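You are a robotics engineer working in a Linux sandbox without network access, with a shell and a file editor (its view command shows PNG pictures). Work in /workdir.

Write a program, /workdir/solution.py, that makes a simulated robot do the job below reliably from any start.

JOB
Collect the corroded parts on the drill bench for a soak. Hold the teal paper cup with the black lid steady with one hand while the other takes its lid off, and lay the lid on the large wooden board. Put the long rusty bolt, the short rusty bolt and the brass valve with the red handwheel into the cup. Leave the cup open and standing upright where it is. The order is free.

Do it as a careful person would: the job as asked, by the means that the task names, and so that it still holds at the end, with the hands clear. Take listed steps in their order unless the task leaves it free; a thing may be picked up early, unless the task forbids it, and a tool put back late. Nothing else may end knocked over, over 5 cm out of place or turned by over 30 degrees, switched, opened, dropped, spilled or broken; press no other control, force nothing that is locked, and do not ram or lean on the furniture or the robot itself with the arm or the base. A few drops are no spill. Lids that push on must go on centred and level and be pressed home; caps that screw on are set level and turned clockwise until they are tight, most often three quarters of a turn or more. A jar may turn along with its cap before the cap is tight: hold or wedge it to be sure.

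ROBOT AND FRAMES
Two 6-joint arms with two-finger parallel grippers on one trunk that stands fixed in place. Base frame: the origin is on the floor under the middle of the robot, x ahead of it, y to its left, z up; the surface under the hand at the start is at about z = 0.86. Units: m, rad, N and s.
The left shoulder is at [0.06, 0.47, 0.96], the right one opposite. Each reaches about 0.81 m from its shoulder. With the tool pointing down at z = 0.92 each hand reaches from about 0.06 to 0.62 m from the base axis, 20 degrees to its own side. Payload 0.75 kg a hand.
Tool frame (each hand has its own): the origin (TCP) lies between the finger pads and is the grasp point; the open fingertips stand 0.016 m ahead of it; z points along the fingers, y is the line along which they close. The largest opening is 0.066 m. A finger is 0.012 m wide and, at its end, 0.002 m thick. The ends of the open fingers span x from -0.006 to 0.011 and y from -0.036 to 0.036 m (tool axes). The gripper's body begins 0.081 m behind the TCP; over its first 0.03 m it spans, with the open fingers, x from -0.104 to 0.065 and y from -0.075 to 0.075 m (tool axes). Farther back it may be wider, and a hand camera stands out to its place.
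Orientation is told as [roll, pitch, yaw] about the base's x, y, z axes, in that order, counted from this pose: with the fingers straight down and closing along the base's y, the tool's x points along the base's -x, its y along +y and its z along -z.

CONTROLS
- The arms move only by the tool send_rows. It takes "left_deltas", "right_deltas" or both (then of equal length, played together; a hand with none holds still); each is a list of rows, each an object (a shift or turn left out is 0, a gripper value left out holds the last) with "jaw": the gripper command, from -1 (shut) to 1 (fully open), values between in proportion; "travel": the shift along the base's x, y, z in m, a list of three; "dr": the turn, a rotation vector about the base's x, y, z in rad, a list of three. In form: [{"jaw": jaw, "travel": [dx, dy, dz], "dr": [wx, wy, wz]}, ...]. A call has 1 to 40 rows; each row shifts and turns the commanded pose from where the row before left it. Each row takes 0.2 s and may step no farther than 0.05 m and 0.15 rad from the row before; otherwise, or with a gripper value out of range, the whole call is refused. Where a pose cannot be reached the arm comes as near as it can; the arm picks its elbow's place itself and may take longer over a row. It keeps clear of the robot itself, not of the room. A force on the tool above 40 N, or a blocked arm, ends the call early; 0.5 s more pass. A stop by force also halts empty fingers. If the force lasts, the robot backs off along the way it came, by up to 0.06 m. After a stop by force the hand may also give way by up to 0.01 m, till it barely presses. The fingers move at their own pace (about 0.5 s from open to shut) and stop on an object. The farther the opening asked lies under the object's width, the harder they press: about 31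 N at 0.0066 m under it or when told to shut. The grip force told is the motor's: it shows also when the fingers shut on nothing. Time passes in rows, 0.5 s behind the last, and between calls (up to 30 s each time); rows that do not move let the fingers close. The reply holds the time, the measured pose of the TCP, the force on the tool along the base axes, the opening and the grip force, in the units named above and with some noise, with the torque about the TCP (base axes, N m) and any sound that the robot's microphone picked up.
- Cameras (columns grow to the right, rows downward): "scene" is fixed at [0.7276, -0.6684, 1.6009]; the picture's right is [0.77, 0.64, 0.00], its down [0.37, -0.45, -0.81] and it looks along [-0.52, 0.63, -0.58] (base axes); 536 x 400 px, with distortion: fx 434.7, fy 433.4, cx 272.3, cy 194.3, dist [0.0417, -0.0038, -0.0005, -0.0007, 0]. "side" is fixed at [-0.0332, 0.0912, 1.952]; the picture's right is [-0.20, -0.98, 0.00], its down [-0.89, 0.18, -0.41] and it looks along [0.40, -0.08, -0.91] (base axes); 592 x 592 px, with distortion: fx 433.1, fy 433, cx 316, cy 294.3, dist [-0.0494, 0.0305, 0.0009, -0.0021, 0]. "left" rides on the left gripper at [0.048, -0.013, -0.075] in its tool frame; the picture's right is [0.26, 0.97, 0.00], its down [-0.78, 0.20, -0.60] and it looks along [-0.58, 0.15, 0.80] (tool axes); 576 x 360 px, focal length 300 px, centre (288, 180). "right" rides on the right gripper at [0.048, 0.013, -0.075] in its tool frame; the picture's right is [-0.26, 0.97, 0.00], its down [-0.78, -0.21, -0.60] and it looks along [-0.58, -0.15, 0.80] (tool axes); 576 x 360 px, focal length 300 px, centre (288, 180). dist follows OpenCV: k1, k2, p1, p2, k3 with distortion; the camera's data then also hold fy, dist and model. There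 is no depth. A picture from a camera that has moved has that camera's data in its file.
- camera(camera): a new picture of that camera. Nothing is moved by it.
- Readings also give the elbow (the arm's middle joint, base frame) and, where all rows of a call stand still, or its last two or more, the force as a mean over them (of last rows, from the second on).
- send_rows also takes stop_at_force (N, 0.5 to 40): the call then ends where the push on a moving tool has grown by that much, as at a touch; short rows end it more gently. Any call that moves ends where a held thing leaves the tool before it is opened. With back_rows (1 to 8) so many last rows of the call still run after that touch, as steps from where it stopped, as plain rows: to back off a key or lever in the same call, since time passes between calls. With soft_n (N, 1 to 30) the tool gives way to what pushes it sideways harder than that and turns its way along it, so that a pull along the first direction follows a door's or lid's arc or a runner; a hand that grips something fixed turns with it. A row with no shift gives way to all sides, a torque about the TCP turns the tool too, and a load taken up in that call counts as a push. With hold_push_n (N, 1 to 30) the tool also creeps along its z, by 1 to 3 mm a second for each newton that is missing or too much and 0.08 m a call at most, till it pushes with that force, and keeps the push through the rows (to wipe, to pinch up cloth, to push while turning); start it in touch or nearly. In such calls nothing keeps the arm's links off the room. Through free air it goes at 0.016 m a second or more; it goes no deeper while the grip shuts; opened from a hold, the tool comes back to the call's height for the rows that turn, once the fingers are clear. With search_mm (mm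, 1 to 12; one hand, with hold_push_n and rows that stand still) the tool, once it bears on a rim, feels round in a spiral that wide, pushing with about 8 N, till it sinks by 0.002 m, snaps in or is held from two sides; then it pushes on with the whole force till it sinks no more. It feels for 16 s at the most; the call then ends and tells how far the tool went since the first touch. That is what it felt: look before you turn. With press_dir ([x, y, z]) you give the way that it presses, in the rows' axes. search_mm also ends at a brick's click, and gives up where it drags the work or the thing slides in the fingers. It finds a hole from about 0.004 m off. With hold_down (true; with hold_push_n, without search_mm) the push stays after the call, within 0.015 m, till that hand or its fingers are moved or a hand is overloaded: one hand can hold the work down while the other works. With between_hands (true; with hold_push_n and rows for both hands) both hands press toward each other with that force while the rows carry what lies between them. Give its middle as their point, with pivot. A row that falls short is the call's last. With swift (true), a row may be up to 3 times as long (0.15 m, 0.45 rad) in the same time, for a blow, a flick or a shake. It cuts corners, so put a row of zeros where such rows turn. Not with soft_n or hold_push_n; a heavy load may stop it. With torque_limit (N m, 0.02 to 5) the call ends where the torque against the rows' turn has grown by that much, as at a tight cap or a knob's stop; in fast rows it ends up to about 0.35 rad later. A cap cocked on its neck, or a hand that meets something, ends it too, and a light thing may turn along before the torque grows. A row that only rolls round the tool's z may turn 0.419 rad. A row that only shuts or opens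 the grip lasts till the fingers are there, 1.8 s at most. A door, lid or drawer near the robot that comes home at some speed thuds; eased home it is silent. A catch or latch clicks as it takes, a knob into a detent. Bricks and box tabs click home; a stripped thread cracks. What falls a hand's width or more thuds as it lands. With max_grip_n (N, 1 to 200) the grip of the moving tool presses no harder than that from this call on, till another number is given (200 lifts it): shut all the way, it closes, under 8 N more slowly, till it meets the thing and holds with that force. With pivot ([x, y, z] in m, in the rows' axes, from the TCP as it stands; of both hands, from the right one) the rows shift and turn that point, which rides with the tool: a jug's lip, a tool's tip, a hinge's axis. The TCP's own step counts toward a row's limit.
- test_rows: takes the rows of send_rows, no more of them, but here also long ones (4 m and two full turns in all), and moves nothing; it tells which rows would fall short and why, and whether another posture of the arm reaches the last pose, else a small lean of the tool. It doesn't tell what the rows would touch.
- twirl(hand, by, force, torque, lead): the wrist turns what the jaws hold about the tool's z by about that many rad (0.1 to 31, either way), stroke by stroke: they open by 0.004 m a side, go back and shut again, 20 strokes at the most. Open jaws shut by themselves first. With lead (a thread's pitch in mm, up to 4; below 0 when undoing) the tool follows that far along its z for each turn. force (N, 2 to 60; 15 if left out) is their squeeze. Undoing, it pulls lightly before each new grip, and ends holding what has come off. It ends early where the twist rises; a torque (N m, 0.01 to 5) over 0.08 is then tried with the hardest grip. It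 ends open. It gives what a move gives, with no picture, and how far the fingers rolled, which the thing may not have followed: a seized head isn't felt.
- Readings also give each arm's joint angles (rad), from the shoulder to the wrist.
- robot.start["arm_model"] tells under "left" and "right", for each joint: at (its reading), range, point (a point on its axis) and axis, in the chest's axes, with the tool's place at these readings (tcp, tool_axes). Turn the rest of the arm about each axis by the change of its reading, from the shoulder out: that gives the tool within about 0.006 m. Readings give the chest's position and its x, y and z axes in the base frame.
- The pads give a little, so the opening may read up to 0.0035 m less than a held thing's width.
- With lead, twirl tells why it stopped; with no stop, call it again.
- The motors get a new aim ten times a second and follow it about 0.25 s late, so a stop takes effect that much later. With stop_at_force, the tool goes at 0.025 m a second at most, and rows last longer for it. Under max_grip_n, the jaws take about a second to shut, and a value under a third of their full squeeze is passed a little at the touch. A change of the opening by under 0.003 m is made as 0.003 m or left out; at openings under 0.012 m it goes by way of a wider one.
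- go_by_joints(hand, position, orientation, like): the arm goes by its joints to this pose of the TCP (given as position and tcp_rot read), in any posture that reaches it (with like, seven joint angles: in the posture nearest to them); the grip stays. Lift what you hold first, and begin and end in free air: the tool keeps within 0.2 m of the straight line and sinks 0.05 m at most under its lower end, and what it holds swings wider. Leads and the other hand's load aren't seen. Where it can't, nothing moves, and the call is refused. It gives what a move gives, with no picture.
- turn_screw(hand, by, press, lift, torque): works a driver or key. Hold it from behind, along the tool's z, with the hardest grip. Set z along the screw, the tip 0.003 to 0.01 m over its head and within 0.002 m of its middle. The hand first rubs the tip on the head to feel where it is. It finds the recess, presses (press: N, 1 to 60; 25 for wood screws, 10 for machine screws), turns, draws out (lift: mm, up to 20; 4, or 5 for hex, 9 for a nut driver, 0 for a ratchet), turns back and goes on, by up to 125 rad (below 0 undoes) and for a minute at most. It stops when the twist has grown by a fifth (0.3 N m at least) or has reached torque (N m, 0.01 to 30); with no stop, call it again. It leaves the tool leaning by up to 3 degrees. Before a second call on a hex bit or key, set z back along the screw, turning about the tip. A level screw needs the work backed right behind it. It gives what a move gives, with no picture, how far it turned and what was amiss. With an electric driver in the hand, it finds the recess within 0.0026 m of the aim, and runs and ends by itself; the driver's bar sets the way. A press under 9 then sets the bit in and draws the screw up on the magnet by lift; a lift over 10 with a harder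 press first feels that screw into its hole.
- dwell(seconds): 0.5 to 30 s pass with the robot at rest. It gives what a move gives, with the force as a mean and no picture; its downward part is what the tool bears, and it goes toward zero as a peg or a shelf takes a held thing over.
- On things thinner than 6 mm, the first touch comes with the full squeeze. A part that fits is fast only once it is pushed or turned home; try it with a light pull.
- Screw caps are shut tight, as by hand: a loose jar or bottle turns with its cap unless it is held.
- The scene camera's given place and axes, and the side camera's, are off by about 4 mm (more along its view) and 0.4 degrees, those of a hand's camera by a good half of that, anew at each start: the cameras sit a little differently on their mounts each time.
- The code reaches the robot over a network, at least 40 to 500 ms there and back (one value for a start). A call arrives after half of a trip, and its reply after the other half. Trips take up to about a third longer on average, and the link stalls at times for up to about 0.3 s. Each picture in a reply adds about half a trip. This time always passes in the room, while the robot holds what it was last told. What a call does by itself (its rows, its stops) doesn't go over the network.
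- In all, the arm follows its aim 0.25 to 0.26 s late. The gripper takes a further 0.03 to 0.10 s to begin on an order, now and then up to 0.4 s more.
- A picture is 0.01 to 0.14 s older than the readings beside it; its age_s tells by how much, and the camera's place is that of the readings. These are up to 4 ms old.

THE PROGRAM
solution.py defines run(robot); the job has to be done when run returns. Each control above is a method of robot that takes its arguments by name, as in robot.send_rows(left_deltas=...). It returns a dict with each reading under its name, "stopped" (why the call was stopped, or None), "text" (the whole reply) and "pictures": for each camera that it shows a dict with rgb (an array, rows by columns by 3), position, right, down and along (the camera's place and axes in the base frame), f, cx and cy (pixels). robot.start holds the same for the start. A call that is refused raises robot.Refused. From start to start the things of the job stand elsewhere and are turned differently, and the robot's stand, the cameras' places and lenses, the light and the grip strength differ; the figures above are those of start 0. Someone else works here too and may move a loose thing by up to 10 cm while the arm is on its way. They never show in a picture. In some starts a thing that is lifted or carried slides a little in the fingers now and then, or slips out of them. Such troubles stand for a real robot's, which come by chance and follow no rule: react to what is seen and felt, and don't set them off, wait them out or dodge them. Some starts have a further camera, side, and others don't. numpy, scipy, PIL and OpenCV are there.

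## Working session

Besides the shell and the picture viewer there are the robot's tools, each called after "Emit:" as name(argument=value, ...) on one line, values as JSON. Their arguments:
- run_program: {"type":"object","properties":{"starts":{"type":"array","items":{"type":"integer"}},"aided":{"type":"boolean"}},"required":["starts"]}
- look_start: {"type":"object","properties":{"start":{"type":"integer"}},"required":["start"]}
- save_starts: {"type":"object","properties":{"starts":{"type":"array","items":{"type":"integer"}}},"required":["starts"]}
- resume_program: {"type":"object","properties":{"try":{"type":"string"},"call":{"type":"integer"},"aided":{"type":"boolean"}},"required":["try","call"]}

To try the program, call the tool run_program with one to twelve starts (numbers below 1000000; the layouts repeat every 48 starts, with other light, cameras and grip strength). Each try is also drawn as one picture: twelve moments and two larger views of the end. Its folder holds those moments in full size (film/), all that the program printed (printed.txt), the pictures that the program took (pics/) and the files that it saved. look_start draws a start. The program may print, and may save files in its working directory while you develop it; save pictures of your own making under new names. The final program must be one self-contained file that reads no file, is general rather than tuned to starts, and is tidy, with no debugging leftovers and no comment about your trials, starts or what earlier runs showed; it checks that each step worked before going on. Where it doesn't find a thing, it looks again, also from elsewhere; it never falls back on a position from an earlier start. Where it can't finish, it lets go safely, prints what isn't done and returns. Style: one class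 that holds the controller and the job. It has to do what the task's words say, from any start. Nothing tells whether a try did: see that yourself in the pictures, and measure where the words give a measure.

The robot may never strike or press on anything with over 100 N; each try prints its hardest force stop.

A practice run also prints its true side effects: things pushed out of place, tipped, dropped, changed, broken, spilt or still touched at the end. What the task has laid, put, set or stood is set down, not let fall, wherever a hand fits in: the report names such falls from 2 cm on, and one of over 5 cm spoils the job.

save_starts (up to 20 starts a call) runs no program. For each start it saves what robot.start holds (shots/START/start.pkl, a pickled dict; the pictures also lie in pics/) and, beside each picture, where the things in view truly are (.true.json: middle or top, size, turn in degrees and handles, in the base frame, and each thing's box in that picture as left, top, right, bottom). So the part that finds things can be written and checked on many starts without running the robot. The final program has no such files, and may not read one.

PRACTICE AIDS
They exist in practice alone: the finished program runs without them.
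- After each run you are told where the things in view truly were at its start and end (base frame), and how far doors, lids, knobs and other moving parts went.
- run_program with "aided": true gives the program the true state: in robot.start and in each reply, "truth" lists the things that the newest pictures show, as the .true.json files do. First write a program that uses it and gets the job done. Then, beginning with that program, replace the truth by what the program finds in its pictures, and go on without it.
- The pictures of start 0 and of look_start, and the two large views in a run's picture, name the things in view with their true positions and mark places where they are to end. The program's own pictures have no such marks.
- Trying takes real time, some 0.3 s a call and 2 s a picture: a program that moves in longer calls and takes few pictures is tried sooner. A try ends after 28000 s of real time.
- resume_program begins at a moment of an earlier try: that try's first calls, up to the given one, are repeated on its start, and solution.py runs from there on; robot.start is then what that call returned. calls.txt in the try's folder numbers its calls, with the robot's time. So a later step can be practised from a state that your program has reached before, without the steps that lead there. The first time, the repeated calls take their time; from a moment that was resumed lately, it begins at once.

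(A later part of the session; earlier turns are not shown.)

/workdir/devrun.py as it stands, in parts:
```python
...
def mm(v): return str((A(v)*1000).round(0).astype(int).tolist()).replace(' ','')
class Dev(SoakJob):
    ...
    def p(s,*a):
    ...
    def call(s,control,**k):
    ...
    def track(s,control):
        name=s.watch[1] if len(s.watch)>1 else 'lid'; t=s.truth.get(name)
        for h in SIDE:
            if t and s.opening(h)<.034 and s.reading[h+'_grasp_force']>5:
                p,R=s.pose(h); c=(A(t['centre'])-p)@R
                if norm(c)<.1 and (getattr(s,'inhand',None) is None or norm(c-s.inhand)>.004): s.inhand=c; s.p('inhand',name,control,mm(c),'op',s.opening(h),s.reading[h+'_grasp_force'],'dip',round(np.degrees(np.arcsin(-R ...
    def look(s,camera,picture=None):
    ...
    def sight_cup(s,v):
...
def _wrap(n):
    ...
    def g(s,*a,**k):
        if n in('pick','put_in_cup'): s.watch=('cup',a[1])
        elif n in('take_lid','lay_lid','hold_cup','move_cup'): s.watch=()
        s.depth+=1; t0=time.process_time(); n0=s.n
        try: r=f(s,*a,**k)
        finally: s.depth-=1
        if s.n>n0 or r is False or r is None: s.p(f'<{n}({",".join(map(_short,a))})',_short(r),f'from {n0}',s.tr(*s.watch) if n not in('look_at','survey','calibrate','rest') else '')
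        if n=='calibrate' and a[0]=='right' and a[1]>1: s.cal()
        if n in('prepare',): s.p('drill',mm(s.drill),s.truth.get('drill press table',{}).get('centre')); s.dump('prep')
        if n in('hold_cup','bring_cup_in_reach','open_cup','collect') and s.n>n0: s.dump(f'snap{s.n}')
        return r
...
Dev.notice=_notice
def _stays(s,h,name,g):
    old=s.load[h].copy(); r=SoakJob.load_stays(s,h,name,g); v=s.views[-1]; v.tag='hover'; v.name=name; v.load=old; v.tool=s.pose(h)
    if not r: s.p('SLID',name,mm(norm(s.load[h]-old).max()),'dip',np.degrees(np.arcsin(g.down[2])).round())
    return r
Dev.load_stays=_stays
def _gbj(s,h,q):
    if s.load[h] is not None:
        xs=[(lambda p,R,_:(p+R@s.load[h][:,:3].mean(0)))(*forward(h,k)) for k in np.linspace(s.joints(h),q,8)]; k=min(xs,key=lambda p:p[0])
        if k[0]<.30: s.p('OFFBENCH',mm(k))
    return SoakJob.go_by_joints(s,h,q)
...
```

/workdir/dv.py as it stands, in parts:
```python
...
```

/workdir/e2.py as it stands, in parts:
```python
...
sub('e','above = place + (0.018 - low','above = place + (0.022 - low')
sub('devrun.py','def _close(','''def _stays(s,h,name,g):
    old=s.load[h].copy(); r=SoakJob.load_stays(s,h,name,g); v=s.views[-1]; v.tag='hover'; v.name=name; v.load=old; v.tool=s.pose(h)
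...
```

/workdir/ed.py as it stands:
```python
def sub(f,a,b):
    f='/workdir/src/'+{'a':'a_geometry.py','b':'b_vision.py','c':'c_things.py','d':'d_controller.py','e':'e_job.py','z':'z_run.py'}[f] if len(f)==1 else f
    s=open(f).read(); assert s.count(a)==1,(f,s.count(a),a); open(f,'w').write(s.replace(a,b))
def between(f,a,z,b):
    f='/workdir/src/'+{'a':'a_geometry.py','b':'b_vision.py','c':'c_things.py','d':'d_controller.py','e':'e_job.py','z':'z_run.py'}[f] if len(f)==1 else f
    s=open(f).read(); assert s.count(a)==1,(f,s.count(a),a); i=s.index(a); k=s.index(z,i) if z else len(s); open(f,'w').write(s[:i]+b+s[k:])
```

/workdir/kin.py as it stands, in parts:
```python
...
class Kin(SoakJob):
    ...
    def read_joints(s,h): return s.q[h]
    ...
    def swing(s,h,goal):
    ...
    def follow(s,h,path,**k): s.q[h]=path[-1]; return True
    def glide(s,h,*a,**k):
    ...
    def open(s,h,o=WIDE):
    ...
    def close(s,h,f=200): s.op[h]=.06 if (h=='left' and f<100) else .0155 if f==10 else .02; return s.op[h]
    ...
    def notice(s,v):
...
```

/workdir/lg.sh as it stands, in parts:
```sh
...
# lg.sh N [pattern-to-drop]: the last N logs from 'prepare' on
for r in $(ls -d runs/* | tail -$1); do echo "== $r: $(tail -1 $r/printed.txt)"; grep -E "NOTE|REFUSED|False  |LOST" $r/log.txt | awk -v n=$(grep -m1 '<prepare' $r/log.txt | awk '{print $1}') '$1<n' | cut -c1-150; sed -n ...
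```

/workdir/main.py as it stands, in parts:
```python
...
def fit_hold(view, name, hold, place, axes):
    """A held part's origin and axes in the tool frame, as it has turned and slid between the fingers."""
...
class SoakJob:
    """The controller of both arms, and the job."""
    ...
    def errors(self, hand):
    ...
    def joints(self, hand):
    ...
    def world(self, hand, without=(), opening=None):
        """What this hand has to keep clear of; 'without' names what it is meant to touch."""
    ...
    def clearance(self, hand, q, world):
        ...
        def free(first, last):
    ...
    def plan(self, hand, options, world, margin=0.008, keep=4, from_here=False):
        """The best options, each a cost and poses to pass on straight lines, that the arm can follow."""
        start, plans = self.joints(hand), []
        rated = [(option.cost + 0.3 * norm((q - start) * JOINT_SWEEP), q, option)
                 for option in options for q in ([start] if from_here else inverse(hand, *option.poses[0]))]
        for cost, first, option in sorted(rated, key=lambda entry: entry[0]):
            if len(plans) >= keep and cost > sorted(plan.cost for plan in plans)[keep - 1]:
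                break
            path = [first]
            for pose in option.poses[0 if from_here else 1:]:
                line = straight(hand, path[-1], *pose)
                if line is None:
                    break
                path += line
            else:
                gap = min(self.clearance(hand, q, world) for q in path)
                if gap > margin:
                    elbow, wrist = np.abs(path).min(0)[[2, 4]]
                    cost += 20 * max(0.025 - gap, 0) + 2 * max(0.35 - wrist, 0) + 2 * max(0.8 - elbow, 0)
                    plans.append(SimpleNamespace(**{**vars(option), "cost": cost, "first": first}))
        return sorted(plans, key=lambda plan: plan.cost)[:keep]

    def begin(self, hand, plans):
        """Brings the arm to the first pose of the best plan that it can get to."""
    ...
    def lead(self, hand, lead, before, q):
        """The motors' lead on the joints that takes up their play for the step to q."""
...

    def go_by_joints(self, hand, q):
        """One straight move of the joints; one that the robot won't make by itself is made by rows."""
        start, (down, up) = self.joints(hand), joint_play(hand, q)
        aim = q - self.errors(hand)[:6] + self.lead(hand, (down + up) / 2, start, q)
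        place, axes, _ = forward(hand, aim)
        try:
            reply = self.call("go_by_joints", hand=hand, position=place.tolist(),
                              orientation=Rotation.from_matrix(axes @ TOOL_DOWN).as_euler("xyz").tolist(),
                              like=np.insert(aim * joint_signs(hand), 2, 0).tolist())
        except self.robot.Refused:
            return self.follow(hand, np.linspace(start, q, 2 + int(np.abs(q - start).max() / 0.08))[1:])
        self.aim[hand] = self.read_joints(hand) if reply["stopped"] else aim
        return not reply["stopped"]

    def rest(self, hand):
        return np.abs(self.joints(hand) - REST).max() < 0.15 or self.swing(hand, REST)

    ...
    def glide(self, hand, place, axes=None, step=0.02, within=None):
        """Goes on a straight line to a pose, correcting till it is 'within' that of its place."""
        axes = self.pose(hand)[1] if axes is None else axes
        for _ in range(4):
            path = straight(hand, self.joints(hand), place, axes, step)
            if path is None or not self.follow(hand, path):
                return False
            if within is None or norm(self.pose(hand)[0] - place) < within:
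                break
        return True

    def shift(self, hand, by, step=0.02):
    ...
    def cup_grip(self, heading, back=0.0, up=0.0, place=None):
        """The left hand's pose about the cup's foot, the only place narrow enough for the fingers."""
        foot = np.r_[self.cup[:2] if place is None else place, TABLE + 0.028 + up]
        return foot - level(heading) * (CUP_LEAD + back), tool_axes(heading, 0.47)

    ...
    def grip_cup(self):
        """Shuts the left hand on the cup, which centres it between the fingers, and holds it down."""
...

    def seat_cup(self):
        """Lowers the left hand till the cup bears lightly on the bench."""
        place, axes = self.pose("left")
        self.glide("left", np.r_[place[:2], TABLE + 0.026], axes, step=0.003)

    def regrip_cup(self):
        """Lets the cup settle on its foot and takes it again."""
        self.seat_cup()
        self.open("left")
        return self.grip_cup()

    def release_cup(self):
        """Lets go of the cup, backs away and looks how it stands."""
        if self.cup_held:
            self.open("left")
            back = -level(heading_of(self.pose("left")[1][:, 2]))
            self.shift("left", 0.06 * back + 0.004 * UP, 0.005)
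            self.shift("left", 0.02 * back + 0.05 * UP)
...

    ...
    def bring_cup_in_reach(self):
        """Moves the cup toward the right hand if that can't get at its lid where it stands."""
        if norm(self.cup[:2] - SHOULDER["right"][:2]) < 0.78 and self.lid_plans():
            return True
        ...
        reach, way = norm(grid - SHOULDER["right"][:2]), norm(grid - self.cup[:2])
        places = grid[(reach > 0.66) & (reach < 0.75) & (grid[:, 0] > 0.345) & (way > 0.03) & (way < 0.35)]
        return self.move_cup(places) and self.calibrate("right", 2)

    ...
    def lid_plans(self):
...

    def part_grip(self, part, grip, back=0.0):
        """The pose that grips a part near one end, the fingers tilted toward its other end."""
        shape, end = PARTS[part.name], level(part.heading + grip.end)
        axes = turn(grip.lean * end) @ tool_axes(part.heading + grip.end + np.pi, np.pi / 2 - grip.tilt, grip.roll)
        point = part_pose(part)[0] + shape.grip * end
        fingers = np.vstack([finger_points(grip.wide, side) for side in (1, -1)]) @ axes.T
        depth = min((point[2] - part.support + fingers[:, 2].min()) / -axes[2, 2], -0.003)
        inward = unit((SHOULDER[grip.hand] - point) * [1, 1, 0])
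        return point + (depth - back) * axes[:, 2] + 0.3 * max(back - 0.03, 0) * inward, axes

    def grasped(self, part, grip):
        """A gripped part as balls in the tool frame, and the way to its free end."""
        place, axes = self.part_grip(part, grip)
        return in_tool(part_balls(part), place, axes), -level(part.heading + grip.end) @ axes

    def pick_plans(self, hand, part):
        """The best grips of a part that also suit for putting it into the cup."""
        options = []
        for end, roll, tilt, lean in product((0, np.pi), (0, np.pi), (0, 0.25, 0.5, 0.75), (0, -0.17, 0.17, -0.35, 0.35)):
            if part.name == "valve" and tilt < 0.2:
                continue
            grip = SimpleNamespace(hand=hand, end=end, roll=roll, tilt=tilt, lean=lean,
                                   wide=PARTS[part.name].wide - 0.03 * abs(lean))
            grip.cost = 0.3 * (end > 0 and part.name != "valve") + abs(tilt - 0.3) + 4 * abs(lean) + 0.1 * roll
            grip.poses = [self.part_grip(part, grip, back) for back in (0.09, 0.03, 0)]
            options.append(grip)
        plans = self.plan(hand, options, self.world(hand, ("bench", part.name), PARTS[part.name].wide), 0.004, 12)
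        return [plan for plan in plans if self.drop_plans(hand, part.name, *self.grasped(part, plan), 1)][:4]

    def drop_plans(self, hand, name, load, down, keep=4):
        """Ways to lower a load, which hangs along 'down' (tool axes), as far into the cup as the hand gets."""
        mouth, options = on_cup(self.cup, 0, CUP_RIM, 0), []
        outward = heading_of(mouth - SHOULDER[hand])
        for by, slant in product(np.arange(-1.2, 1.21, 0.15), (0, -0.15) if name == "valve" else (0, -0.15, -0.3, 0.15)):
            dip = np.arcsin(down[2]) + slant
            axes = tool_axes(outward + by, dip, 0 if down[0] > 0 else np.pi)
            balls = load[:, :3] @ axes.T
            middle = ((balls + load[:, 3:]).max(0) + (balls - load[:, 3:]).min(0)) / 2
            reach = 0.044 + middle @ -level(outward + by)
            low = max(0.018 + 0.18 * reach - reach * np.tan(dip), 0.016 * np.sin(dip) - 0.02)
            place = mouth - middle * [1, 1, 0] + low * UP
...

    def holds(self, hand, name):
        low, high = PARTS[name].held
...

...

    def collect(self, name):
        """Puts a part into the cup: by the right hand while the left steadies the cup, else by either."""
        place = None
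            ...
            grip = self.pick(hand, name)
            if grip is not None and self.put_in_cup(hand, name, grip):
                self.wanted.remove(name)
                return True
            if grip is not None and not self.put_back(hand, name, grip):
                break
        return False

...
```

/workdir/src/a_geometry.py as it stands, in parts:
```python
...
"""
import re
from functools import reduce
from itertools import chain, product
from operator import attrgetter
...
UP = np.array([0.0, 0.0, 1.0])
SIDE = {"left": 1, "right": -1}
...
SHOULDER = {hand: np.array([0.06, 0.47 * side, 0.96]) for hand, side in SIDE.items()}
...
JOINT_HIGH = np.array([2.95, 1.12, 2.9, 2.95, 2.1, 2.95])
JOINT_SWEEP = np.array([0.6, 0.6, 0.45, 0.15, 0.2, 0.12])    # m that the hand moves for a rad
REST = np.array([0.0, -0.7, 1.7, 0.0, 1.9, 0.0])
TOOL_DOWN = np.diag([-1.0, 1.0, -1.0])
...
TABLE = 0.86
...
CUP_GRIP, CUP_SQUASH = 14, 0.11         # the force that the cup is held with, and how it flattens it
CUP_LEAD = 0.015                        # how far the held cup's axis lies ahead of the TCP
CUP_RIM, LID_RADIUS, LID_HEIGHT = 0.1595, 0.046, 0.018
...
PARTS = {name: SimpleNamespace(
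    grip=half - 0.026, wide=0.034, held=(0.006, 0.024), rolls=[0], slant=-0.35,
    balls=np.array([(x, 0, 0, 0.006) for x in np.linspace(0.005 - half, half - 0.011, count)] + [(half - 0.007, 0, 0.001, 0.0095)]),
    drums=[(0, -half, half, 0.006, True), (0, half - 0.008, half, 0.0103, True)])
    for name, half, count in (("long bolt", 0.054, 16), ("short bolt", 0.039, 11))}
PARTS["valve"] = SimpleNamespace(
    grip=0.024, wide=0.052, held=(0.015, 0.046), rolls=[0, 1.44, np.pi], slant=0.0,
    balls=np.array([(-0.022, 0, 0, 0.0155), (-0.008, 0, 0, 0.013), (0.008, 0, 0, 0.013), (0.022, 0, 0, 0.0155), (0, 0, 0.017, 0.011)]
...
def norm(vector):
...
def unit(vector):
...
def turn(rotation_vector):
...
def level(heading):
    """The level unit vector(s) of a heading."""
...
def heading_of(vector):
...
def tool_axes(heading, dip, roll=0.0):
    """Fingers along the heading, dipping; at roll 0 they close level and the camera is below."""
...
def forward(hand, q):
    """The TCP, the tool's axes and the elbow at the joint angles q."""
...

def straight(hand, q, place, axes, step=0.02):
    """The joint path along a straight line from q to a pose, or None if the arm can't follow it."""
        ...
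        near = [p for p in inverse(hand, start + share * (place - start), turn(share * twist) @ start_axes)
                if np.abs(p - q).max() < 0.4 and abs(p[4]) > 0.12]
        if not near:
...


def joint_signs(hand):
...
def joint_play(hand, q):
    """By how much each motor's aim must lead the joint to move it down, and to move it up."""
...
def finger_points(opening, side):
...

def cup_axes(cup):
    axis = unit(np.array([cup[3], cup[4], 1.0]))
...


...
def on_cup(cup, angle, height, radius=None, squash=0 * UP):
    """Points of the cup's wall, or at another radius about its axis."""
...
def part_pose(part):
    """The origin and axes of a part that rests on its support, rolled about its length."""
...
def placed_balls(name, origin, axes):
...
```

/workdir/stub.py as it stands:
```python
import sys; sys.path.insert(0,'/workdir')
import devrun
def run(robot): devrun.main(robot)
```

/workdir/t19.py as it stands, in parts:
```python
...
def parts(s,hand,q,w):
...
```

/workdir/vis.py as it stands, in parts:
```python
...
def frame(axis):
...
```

View /workdir/view/c.png

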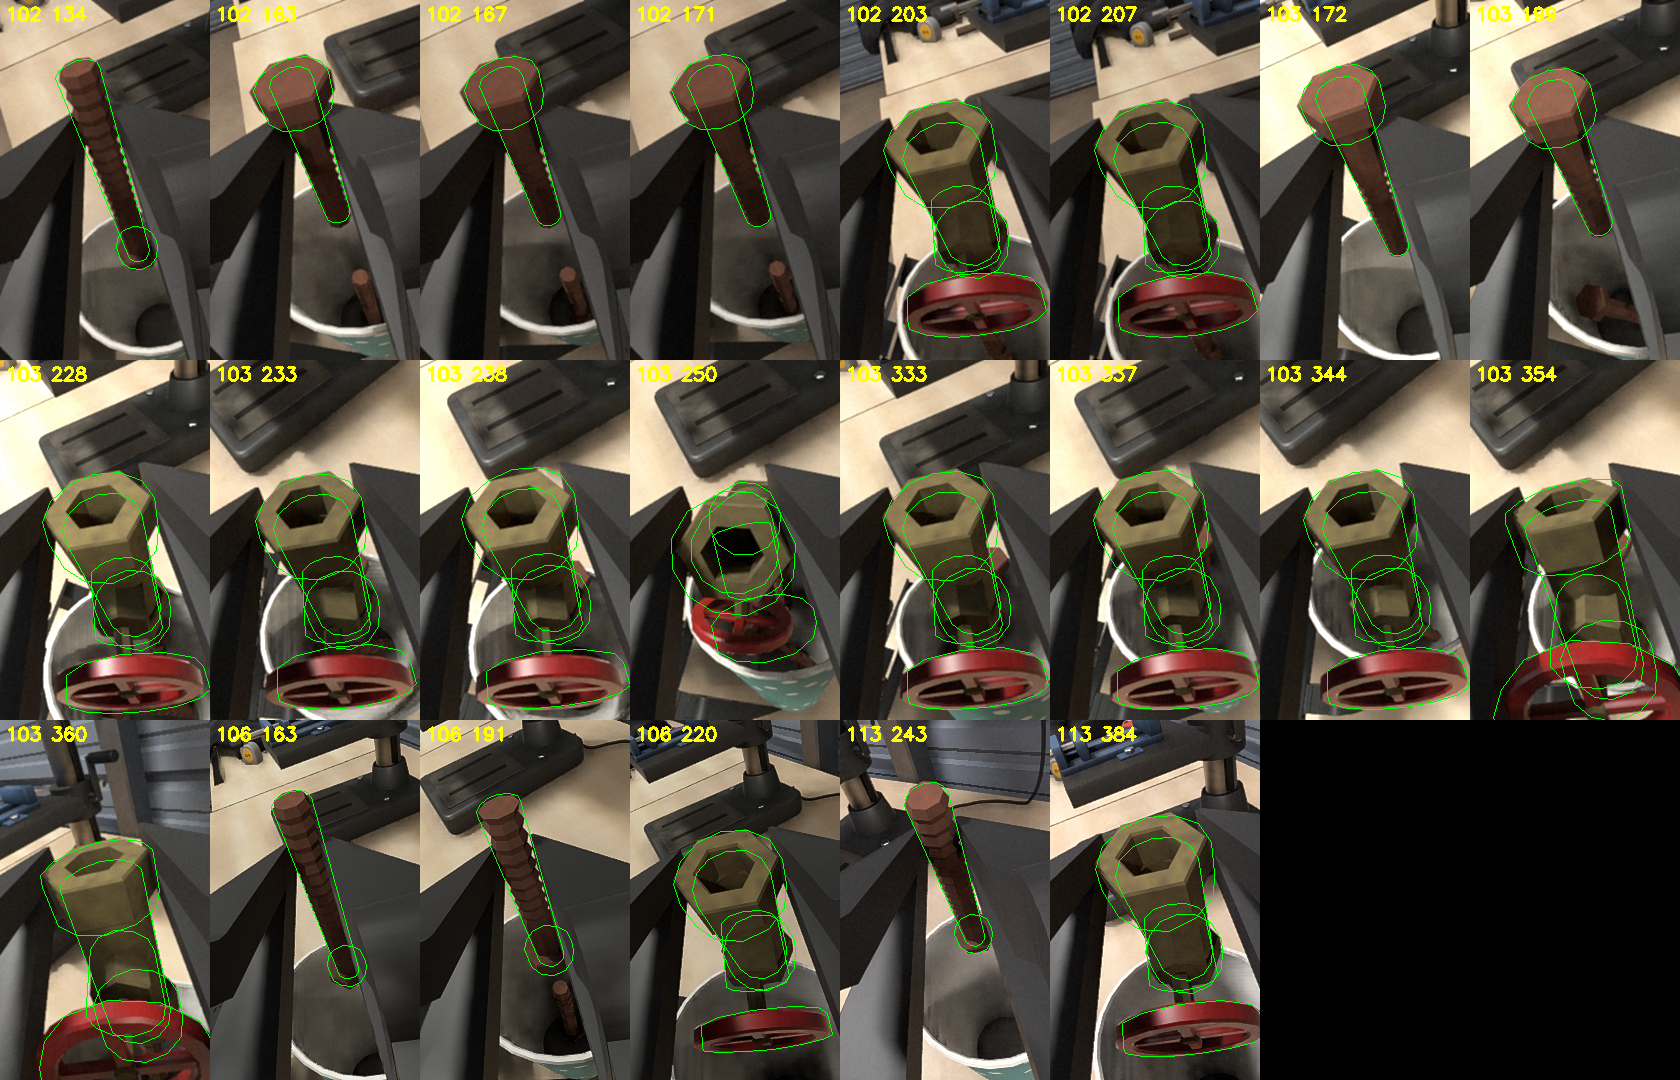

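```bash
cd /workdir && cat > e5.py <<'E'
from ed import *
# straight: permissive when executing
sub('a','''def straight(hand, q, place, axes, step=0.02):''','''def straight(hand, q, place, axes, step=0.02, jump=0.4):''')
sub('a','''if np.abs(p - q).max() < 0.4 and abs(p[4]) > 0.12]''','''if np.abs(p - q).max() < jump]''')
sub('d','path = straight(hand, self.joints(hand), place, axes, step)','path = straight(hand, self.joints(hand), place, axes, step, 1.2)')
sub('d','''                gap = min(self.clearance(hand, q, world) for q in path)
                if gap > margin:
                    elbow, wrist = np.abs(path).min(0)[[2, 4]]
                    cost += 20 * max(0.025 - gap, 0) + 2 * max(0.35 - wrist, 0) + 2 * max(0.8 - elbow, 0)
''','''                elbow, wrist = np.abs(path).min(0)[[2, 4]]
                gap = min(self.clearance(hand, q, world) for q in path) if wrist > 0.12 else 0
                if gap > margin:
                    cost += 20 * max(0.025 - gap, 0) + 5 * max(0.35 - wrist, 0) + 4 * max(BENT - elbow, 0)
''')
sub('a','JOINT_SWEEP =','BENT = 0.95                             # with a straighter elbow the arm moves slowly\nJOINT_SWEEP =')
between('d','    def go_by_joints(','    def rest(','''    def go_by_joints(self, hand, q):
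        """One straight move of the joints; by rows if the arm is stretched or the robot finds no way."""
        start, (down, up) = self.joints(hand), joint_play(hand, q)
        aim = q - self.errors(hand)[:6] + self.lead(hand, (down + up) / 2, start, q)
        place, axes, _ = forward(hand, aim)
        if min(start[2], q[2]) > BENT:
            with suppress(self.robot.Refused):
                reply = self.call("go_by_joints", hand=hand, position=place.tolist(),
                                  orientation=Rotation.from_matrix(axes @ TOOL_DOWN).as_euler("xyz").tolist(),
                                  like=np.insert(aim * joint_signs(hand), 2, 0).tolist())
                self.aim[hand] = self.read_joints(hand) if reply["stopped"] else aim
                return not reply["stopped"]
        steps = np.abs(q - start) / [0.05, 0.04, 0.05, 0.1, 0.1, 0.12]
        return self.follow(hand, np.linspace(start, q, 2 + int(steps.max()))[1:])

''')
sub('a','import re\n','import re\nfrom contextlib import suppress\n')
between('e','    def seat_cup(','    def release_cup(','''    def seat_cup(self):
        """Lowers the left hand till the cup bears lightly on the bench."""
        self.shift("left", min(CUP_GRIP_HEIGHT - self.pose("left")[0][2], -0.001) * UP, 0.003)

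    def regrip_cup(self):
        """Lets the cup settle on its foot and takes it again."""
        self.seat_cup()
        self.open("left")
        self.shift("left", (CUP_GRIP_HEIGHT - self.pose("left")[0][2]) * UP, 0.003)
        return self.grip_cup()

''')
sub('e','TABLE + 0.028 + up]','CUP_GRIP_HEIGHT + up]')
sub('a','CUP_LEAD = 0.015 ','CUP_GRIP_HEIGHT = TABLE + 0.028\nCUP_LEAD = 0.015 ')
sub('e','''< 0.78 and self.lid_plans()''','''< 0.725 and self.lid_plans()''')
sub('e','''if that can't get at its lid where it stands."""''','''if that can't work over it where it stands."""''')
sub('e','''(reach > 0.66) & (reach < 0.75) & (grid[:, 0] > 0.345) & (way > 0.03)''','''(reach > 0.64) & (reach < 0.715) & (grid[:, 0] > 0.345) & (way > 0.02)''')
between('e','    def part_grip(','    def holds(','''    def part_grip(self, part, grip, back=0.0):
        """The pose that grips a part near one end, the fingers tilted toward its other end."""
        shape, end = PARTS[part.name], level(part.heading + grip.end)
        axes = turn(grip.lean * end) @ tool_axes(part.heading + grip.end + np.pi, np.pi / 2 - grip.tilt, grip.roll)
        point = part_pose(part)[0] + shape.grip * end
        fingers = np.vstack([finger_points(grip.wide, side) for side in (1, -1)]) @ axes.T
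        depth = min((point[2] - part.support + fingers[:, 2].min()) / -axes[2, 2], -0.003)
        inward = unit(([0.42, 0.35 * SIDE[grip.hand], 0] - point) * [1, 1, 0])
        return point + (depth - back) * axes[:, 2] + 0.4 * max(back - 0.03, 0) * inward, axes

    def hold_of(self, part, grip):
        """A gripped part's origin and axes in the tool frame."""
        (place, axes), (origin, own_axes) = self.part_grip(part, grip), part_pose(part)
        return (origin - place) @ axes, axes.T @ own_axes

    def pick_plans(self, hand, part):
        """The best grips of a part that also suit for putting it into the cup; bolts go in head first."""
        options, is_bolt = [], part.name != "valve"
        for end, roll, tilt, lean in product((0, np.pi), (0, np.pi), (0, 0.25, 0.5, 0.75), (0, -0.17, 0.17, -0.35, 0.35)):
            if is_bolt or tilt > 0:
                grip = SimpleNamespace(hand=hand, name=part.name, end=end, roll=roll, tilt=tilt, lean=lean,
                                       wide=PARTS[part.name].wide - 0.03 * abs(lean))
                grip.cost = 1.5 * (is_bolt and end == 0) + abs(tilt - 0.3 - 0.1 * is_bolt) + 4 * abs(lean) + 0.1 * roll
                grip.poses = [self.part_grip(part, grip, back) for back in (0.09, 0.03, 0)]
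                grip.hold = self.hold_of(part, grip)
                options.append(grip)
        plans = self.plan(hand, options, self.world(hand, ("bench", part.name), PARTS[part.name].wide), 0.004, 12)
        return list(islice((plan for plan in plans if self.drop_plans(plan, 1)), 4))

    def drop_plans(self, grip, keep=4):
        """Ways to lower a held part, free end first, as far into the cup as the fingers get.

        Bolts go in at a slant, so that they come to lean on the wall and leave the middle free.
        """
        load, down = placed_balls(grip.name, *grip.hold), -np.cos(grip.end) * grip.hold[1][:, 0]
        mouth, options = on_cup(self.cup, 0, CUP_RIM, 0), []
        outward, opening = heading_of(mouth - SHOULDER[grip.hand]), 2 * load[0, 3] + 0.018
        fingers = np.vstack([np.linspace(points[:-4], points[4:], 6).reshape(-1, 3)
                             for points in (finger_points(opening, 1), finger_points(opening, -1))])
        for by, slant in product(np.arange(-1.2, 1.21, 0.2), (0, 0.12, -0.12, -0.25)):
            axes = tool_axes(outward + by, np.arcsin(down[2]) + PARTS[grip.name].slant + slant, np.pi * (down[0] < 0))
            balls = load[:, :3] @ axes.T
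            middle, radius = least_circle(balls, load[:, 3])
            ends = fingers @ axes.T - middle
            low = (0.008 - ends[norm(ends[:, :2]) > 0.035, 2]).max()
            place = mouth - middle + low * UP
            above = place + (0.02 - low - (balls[:, 2] - load[:, 3]).min()) * UP
            away = place + 0.03 * UP - 0.05 * axes[:, 2]
            if radius < 0.039:
                options.append(SimpleNamespace(cost=0.5 * abs(by) + 3 * abs(slant) + 100 * max(radius - 0.033, 0),
                                               poses=[(above, axes), (place, axes), (away, axes)]))
        return self.plan(grip.hand, options, self.world(grip.hand, ("cup", "load"), opening), 0.004, keep)

''')
sub('a','from itertools import chain, product','from itertools import chain, islice, product')
sub('a','def cup_axes(','''def least_circle(points, radii):
    """The middle and radius of the least level circle about these balls."""
    outline = points[:, None, :2] + radii[:, None, None] * level(np.arange(12) * np.pi / 6)[:, :2]
    middle, radius = cv2.minEnclosingCircle(np.float32(1000 * outline.reshape(-1, 2)))
    return np.r_[middle, 0] / 1000, radius / 1000


def cup_axes(''')
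between('e','    def holds(','    def collect(','''    def holds(self, grip):
        low, high = PARTS[grip.name].held
        return low < self.opening(grip.hand) < high

    def is_at(self, hand, place, within):
        return norm(self.pose(hand)[0] - place) < within

    def pick(self, hand, name):
        """Takes a part from the bench; returns its grip, or None if it has moved or isn't held."""
        planned = self.parts[name]
        grip = self.begin(hand, self.pick_plans(hand, planned))
        if grip is None:
            return None
        self.open(hand, grip.wide)
        for back, step in ((0.03, 0.01), (0, 0.004)):
            self.notice(self.look(hand))
            part = self.parts.get(name)
            stays = part and norm(part.place - planned.place) < 0.012 and np.cos(part.heading - planned.heading) > 0.97
            if not (stays and self.glide(hand, *self.part_grip(part, grip, back), step=step, within=0.0015)):
                self.glide(hand, *grip.poses[0])
                return None
        self.close(hand)
        if not self.holds(grip):
            self.open(hand, grip.wide)
        grip.poses = [self.part_grip(part, grip, back) for back in (0.09, 0.03, 0)]
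        for pose in grip.poses[1::-1]:
            self.glide(hand, *pose, step=0.008)
        del self.parts[name]
        if not self.holds(grip):
            return None
        grip.hold = self.hold_of(part, grip)
        self.load[hand] = placed_balls(name, *grip.hold)
        return grip

    def hold_stays(self, grip):
        """Looks how the held part sits in the fingers; tells whether that is much as it was thought."""
        before, (place, axes) = self.load[grip.hand], self.pose(grip.hand)
        grip.hold = fit_hold(self.look(grip.hand), grip.name, grip.hold, place, axes)
        self.load[grip.hand] = placed_balls(grip.name, *grip.hold)
        moved = (self.load[grip.hand] - before)[:, :3] @ axes.T
        return norm(moved * [1, 1, 0.3]).max() < (0.004 if grip.name == "valve" else 0.008)

    def put_in_cup(self, grip):
        """Lowers the held part into the cup and lets go of it there; tells whether it did."""
        hand = grip.hand
        for _ in range(5):
            plan = self.begin(hand, self.drop_plans(grip))
            if plan is None:
                break
            above, inside, away = plan.poses
            self.glide(hand, *above, step=0.01, within=0.002)
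            if not self.holds(grip):
                break
            if not self.hold_stays(grip):
                continue
            self.glide(hand, *inside, step=0.006, within=0.004)
            if self.is_at(hand, inside[0], 0.01) and self.holds(grip):
                self.open(hand, self.opening(hand) + 0.018)
                self.load[hand] = None
                self.glide(hand, *away, step=0.01)
                return True
            self.glide(hand, *above, step=0.01)
        return False

    def put_back(self, grip):
        """Sets a part down where it was taken, if the hand still holds it; tells whether the hand is free."""
        hand = grip.hand
        if self.holds(grip) and (self.swing(hand, grip.first) or self.rest(hand) and self.swing(hand, grip.first)):
            for pose in grip.poses:
                self.glide(hand, *pose, step=0.008, within=0.003)
            if self.is_at(hand, grip.poses[-1][0], 0.02):
                self.open(hand, grip.wide)
                self.load[hand] = None
            self.glide(hand, *grip.poses[0])
        if not self.holds(grip):
            self.load[hand] = None
        return self.load[hand] is None

''')
sub('e','''            if grip is not None and self.put_in_cup(hand, name, grip):
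                self.wanted.remove(name)
                return True
            if grip is not None and not self.put_back(hand, name, grip):
                break
''','''            done = grip is not None and self.put_in_cup(grip)
            if not (done or grip is None or self.put_back(grip)):
                break
            self.open(hand)
            if done:
                self.sight_cup(self.look(hand))
                self.wanted.remove(name)
                return True
''')
between('devrun.py','def _stays(','def _gbj(','''def _stays(s,g):
    h=g.hand; old=s.load[h].copy(); r=SoakJob.hold_stays(s,g); v=s.views[-1]; v.tag='hover'; v.name=g.name; v.load=old; v.tool=s.pose(h)
    s.p('hover' if r else 'SLID',g.name,mm(norm(s.load[h]-old).max()),'dip',np.degrees(np.arcsin(-np.cos(g.end)*g.hold[1][2,0])).round(),'q',np.degrees(s.joints(h)[2:5]).round(),'F',norm(s.reading[h+'_contact_force']).round())
    return r
Dev.hold_stays=_stays
''')
sub('devrun.py',"if n in('pick','put_in_cup'): s.watch=('cup',a[1])","if n=='pick': s.watch=('cup',a[1])")
sub('devrun.py',"if norm(c)<.1 and (getattr(s,'inhand',None) is None or norm(c-s.inhand)>.004)","if norm(c)<.1 and (getattr(s,'inhand',None) is None or norm(c-s.inhand)>.009)")
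E
python e5.py; python -c "import devrun"; cat kin.py
```

```text
"""offline: planning only, on an ideal kinematic robot with the true places"""
from devrun import *
import vis,lib
from t16 import tdrill
from dv import NAMES
class Fake:
    class Refused(Exception): pass
class Kin(SoakJob):
    def __init__(s,n):
        s.d,s.T=vis.load(n); r=Fake(); r.start=s.d; s.q={h:lib.q6(h,s.d[h+'_joint angles']) for h in SIDE}; s.op={h:WIDE for h in SIDE}
        s.log=[]; s.dist=0; s.moves=0; s.next=None
        super().__init__(r); s.q0=dict(s.q)
    def read_joints(s,h): return s.q[h]
    def opening(s,h): return s.op[h]
    def swing(s,h,goal):
        w=s.route(h,goal)
        if w is None: s.log.append('noroute-'+h[0]); return False
        for q in w: s.dist+=norm((q-s.q[h])*JOINT_SWEEP); s.q[h]=q; s.moves+=1
        return True
    def follow(s,h,path,**k): s.q[h]=path[-1]; return True
    def glide(s,h,*a,**k):
        ok=super().glide(h,*a,**k)
        if not ok: s.log.append('GLIDEFAIL-'+h[0])
        return ok
    def open(s,h,o=WIDE):
        s.op[h]=o
        if h=='right' and o<.04: s.lid_loose=True
    def close(s,h,f=200): s.op[h]=.06 if (h=='left' and f<100) else .0155 if f==10 else .02; return s.op[h]
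    def look(s,c,picture=None):
        if picture is not None: return super().look(c,picture)
        v=SimpleNamespace(hand=c if c in SIDE else None,place=camera_pose(c,s.q[c],np.zeros(12))[0] if c in SIDE else np.zeros(3),fake=1); return v
    def sight_cup(s,v):
        c=A(s.cup[:2] if s.cup_home is not None else s.T['paper coffee cup']['centre'][:2]); p,R=camera_pose(v.hand,s.q[v.hand],np.zeros(12)); l=(np.r_[c,.94]-p)@R
        if not(0<l[2]<.5 and abs(l[0])<.8*l[2] and abs(l[1])<.7*l[2]): s.log.append('BLIND-'+v.hand[0]); return False
        s.state[CUP_STATE]=[*(s.cup[:2] if s.cup_home is not None else s.T['paper coffee cup']['centre'][:2]),CUP_FOOT,0,0]; s.doubt*=.3; return True
    def calibrate_camera(s,h): pass
    def find_drill(s):
        super().find_drill(); t=tdrill(s.T)
        if t is not None and s.moves: s.drill=np.r_[t-.01,0,t+.01,0]
    def notice(s,v):
        if not s.parts and s.wood.max()<0 and s.wanted and not hasattr(v,'rgb'):
            for u in s.views[:2]:
                w,s.wanted=s.wanted,[]; super().notice(u); s.wanted=w
            for n,t in NAMES.items(): s.parts[n]=SimpleNamespace(name=n,place=A(s.T[t]['centre'][:2]),heading=np.radians(s.T[t]['yaw']+180),roll=0,support=TABLE,near=False)
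        if v.hand:
            for n,p in list(s.parts.items()):
                if norm(p.place-v.place[:2])<.3: s.parts[n]=SimpleNamespace(**{**vars(p),'near':True})
    def find_board(s):
        s.board=fit_board(s.wood_votes); return s.board is not None
    def board_stays(s): return True
    def lid_on_board(s): return True
    def look_for_strays(s): pass
def wrap(n):
    f=getattr(SoakJob,n)
    def g(s,*a,**k):
        t0=time.time(); c=s.cup; r=f(s,*a,**k); ok=r is not None and r is not False
        if n=='pick' and ok: s.log.append(f'{a[1][0]}:{a[0][0]}{r.tilt:.1f}{"L" if r.lean else ""}{"E" if r.end and a[1]!="valve" else ""}{"R" if r.roll else ""}')
        elif n in('hold_cup','take_lid') and ok: s.log.append(n[0]+f"{np.degrees(heading_of(s.pose('left' if n[0]=='h' else 'right')[1][:,2])):.0f}")
        elif n=='move_cup': s.log.append(f'move{ok}{(s.cup-c)[:2].round(2)}')
        elif not ok and n!='release_cup': s.log.append('FAIL-'+n)
        elif n=='release_cup': s.log.append('rel')
        if time.time()-t0>8: s.log.append(f'slow-{n}{time.time()-t0:.0f}')
        return r
    setattr(Kin,n,g)
for n in 'calibrate survey find_board hold_cup move_cup take_lid lay_lid pick put_in_cup release_cup look_at rest'.split(): wrap(n)
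if __name__=='__main__':
    for n in map(int,sys.argv[1:]):
        j=Kin(n); t0=time.time(); j.work(); print(n,f't{time.time()-t0:.0f} d{j.dist:.1f} w{j.wood.max():.3f}',j.wanted,' '.join(j.log),flush=True)
def from_snap(n,path):
    j=Kin(n); d=pickle.load(open(f'/workdir/runs/{path}.pkl','rb')); rd=d.pop('reading'); vars(j).update(d); j.reading=rd
    for h in SIDE: j.q[h]=SoakJob.read_joints(j,h); j.op[h]=rd[h+'_opening']
    for h in SIDE: j.q[h]=j.q[h]+j.errors(h)[:6]
    j.state[:24]=0; j.cup_home=j.cup[:2] if j.cup_home is None else j.cup_home; j.log=[]
    return j
```

```bash
cd /workdir && nproc && cat > e6.py <<'E'
from ed import *
sub('e','''    def holds(self, grip):
        low, high = PARTS[grip.name].held
        return low < self.opening(grip.hand) < high
''','''    def holds(self, grip):
        return self.opening(grip.hand) > 0.003
''')
sub('e','''        self.close(hand)
        if not self.holds(grip):
            self.open(hand, grip.wide)
''','''        narrowest, widest = PARTS[name].held
        gripped = narrowest < self.close(hand) < widest
        if not gripped:
            self.open(hand, grip.wide)
''')
sub('e','''        if not self.holds(grip):
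            return None
        grip.hold''','''        if not (gripped and self.holds(grip)):
            return None
        grip.hold''')
sub('a','held=(0.015, 0.046)','held=(0.022, 0.04)')
sub('kin.py','    def board_stays(','''    def hold_stays(s,g): s.log.append(f'q{np.degrees(s.q[g.hand][2]):.0f}d{np.degrees(np.arcsin(-s.pose(g.hand)[1][2,2])):.0f}'); return True
    def board_stays(''')
sub('kin.py',"else .0155 if f==10 else .02;","else .0155 if f==10 else .023;")
E
python e6.py; python -c "import devrun"; seq 0 47 | OMP_NUM_THREADS=1 timeout 570 xargs -P $(nproc) -n 3 python kin.py 2>&1 | grep -v "job is done" | sort -n | sed 's/ w0\.[0-9]* \[\]//' | cut -c1-170
```

```text
2
                                                            ^^^^^^^^^
                                   ~~~~~~~~~~~^^^^^^
                              ~~~~~~^^
       ~~~~~~~~~~~~^^
       ~~~~~~~~~~~~~^^^^^^^
    _, _, stats, middles = cv2.connectedComponentsWithStats(view.teal.astype(np.uint8))
    for view in views for guess in cup_guesses(view)]
    if self.find_cup(views):
    if self.prepare() and self.hold_cup():
    j=Kin(n); t0=time.time(); j.work(); print(n,f't{time.time()-t0:.0f} d{j.dist:.1f} w{j.wood.max():.3f}',j.wanted,' '.join(j.log),flush=True)
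  File "/workdir/kin.py", line 69, in <module>
  File "/workdir/main.py", line 1063, in find_cup
  File "/workdir/main.py", line 1604, in prepare
  File "/workdir/main.py", line 1636, in work
  File "/workdir/main.py", line 425, in cup_guesses
0 t17 d12.1 h-26 t82 l:r0.2LE q60d1 s:r0.5E q58d9 v:r0.2 q55d7 rel
AttributeError: 'types.SimpleNamespace' object has no attribute 'teal'
Traceback (most recent call last):
1 t13 d12.8 noroute-l h-19 t88 l:r0.5E q56d9 s:r0.0ER q72d-20 BLIND-r v:r0.2 q56d7 rel
2 t22 d12.7 h-27 t74 l:r0.2E q102d1 s:r0.2E q104d1 v:r0.2 q87d14 rel
3 t19 d12.1 h-30 t74 l:r0.5E q107d9 s:r0.5E q109d9 v:r0.2 q95d14 rel
4 t23 d11.7 h-38 moveTrue[-0.02 -0.03] t39 l:r0.0ER q75d-20 BLIND-r s:r0.5E q61d9 v:r0.2 q51d7 h-38 moveTrue[0.02 0.03] rel
5 t16 d11.6 h-22 t54 l:r0.5E q64d9 s:r0.5E q66d9 v:r0.2 q50d14 rel
6 t15 d11.1 h-23 moveTrue[-0.02 -0.04] t82 l:r0.5E q65d9 s:r0.2E q76d1 v:r0.5 q51d22 h-23 moveTrue[0.02 0.04] rel
7 t19 d11.5 h-39 t37 l:r0.5E q71d9 s:r0.2E q82d1 v:r0.2 q59d14 rel
8 t18 d12.6 h-27 t49 l:r0.2ER q87d-6 BLIND-r s:r0.0ER q87d-20 BLIND-r v:r0.2 q61d14 rel
9 t15 d11.0 h-26 t49 l:r0.5E q71d9 s:r0.5E q73d9 v:r0.2 q59d14 rel
10 t16 d12.8 h-27 moveTrue[-0.01 -0.2 ] t74 rel l:r0.2LE q75d1 s:r0.5E q66d9 v:r0.2 q56d14 h-37 moveTrue[0.01 0.2 ] rel
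11 t19 d12.2 h-30 t45 l:r0.0LER q71d-20 BLIND-r s:r0.0ER q70d-20 BLIND-r v:r0.2L q55d7 rel
12 t20 d11.5 h-31 t75 l:r0.2ER q79d-6 BLIND-r s:r0.2E q75d1 v:r0.2 q57d7 rel
13 t22 d10.4 h-37 t38 l:r0.2L q74d1 s:r0.2E q76d1 v:r0.2 q51d14 rel
14 t17 d11.7 h-21 t85 l:r0.0ER q83d-20 BLIND-r s:r0.2E q80d1 v:r0.2 q56d14 rel
15 t20 d11.1 h-28 t77 l:r0.5E q69d9 s:r0.5E q71d9 v:r0.2 q56d14 rel
16 t20 d12.8 h-28 t73 l:r0.0ER q110d-20 BLIND-r s:r0.2E q106d1 v:r0.2 q89d14 rel
17 t14 d13.8 h-1 moveTrue[-0.06 -0.2 ] t85 rel l:r0.8E q51d23 s:r0.2E q71d1 v:r0.2 q50d14 h-35 moveTrue[0.06 0.2 ] rel
18 t19 d12.7 h-33 t67 l:r0.2E q110d1 s:r0.2E q112d1 v:r0.2 q95d14 rel
19 t20 d13.1 h-29 t74 l:r0.5E q104d9 s:r0.2E q109d1 v:r0.2 q92d14 rel
20 t14 d11.4 h-33 moveTrue[-0.05 -0.06] t42 l:r0.2E q71d1 s:r0.2E q73d1 v:r0.2 q54d7 h-33 moveTrue[0.05 0.06] rel
21 t15 d11.3 h-36 t39 l:r0.5 q60d9 s:r0.5E q62d9 v:r0.2 q53d7 rel
22 t15 d9.9 h-26 t80 l:r0.5E q60d9 s:r0.5E q62d9 v:r0.2 q52d7 rel
23 t15 d10.2 h-34 t73 l:r0.5 q75d9 s:r0.5E q77d9 v:r0.2 q64d14 rel
24 t21 d12.1 h-30 moveTrue[-0.03 -0.05] t77 l:r0.5E q61d9 s:r0.0ER q76d-20 BLIND-r v:r0.2 q54d7 h-30 moveTrue[0.03 0.05] rel
25 t21 d13.4 h-34 t74 l:r0.2E q82d1 s:r0.5E q76d9 v:r0.2 q62d14 rel
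26 t18 d11.7 h-2 moveTrue[-0.03 -0.15] t86 l:r0.5E q61d9 s:r0.5E q64d9 v:r0.2 q55d7 h-2 moveTrue[0.03 0.15] rel
27 t12 d12.1 h-39 t38 l:r0.0ER q84d-20 BLIND-r s:r0.2ER q85d-6 BLIND-r v:r0.2 q58d14 rel
30 t16 d11.2 h-35 t46 l:r0.5E q96d9 s:r0.2E q101d1 v:r0.2 q83d14 rel
31 t13 d11.2 h-28 t47 l:r0.8E q54d23 s:r0.5E q64d9 v:r0.2 q55d7 rel
32 t13 d11.2 h-28 moveTrue[ 0.03 -0.15] t39 l:r0.5LE q61d9 s:r0.5E q61d9 v:r0.2 q51d7 h-45 moveTrue[-0.03  0.15] rel
33 t13 d11.9 h-35 t73 l:r0.5 q55d9 s:r0.5E q58d9 v:r0.2 q56d7 rel
34 t19 d11.3 h-27 t48 l:r0.0ER q74d-20 BLIND-r s:r0.5E q61d9 v:r0.2 q51d7 rel
35 t21 d11.3 h-30 t78 l:r0.0LER q88d-20 BLIND-r s:r0.5 q74d9 v:r0.2 q61d14 rel
36 t16 d11.4 h-33 moveTrue[-0.06 -0.  ] t46 l:r0.8E q54d23 s:r0.2E q73d1 v:r0.2 q55d7 h-33 moveTrue[0.06 0.  ] rel
37 t15 d16.2 h-25 moveTrue[-0.05 -0.22] t34 rel l:l0.5E q131d9 rel s:l0.2LER q141d-6 BLIND-l v:r0.2 q55d7 h-27 moveTrue[0.05 0.22] rel
38 t17 d12.0 h-24 t55 l:r0.2E q101d1 s:r0.5E q101d9 v:r0.2 q86d14 rel
39 t17 d10.8 h-23 moveTrue[-0.08 -0.19] t82 l:r0.8 q57d23 s:r0.5E q67d9 v:r0.2 q51d14 h-23 moveTrue[0.08 0.19] rel
40 t21 d11.0 h-37 t39 l:r0.5E q83d9 s:r0.5E q90d9 v:r0.2 q73d14 rel
41 t15 d12.0 h-26 t80 l:r0.2 q61d1 s:r0.2ER q75d-6 BLIND-r v:r0.2 q51d7 rel
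42 t20 d11.6 h-26 t81 l:r0.2E q84d1 s:r0.2E q86d1 v:r0.2 q64d14 rel
43 t21 d12.4 h-32 t77 l:r0.5E q79d9 s:r0.2E q89d1 v:r0.2 q69d14 rel
44 t17 d14.5 h-39 moveTrue[ 0.08 -0.15] t36 rel l:r0.2L q72d1 s:r0.5E q63d9 v:r0.2 q53d14 h-36 moveTrue[-0.09  0.15] rel
45 t20 d12.6 h-34 t48 l:r0.5E q105d9 s:r0.5E q107d9 v:r0.2 q93d14 rel
46 t12 d11.9 h-24 moveTrue[ 0.   -0.03] t80 l:r0.5E q61d9 s:r0.5ER q64d9 BLIND-r v:r0.2 q55d7 h-24 moveTrue[-0.    0.03] rel
47 t17 d12.5 h-21 moveTrue[ 0.04 -0.05] t82 l:r0.5 q64d9 s:r0.2E q76d1 v:r0.2 q51d14 h-21 moveTrue[-0.04  0.05] rel
```

```bash
cd /workdir && cp stub.py solution.py; python -c "import devrun"; sed -i 's/|<regrip}/|<regrip|^ *[0-9]+ +[0-9]+ +cal |REFUSED|closed r|<calibrate|notice}/' lg.sh
```

```text
(no output)
```

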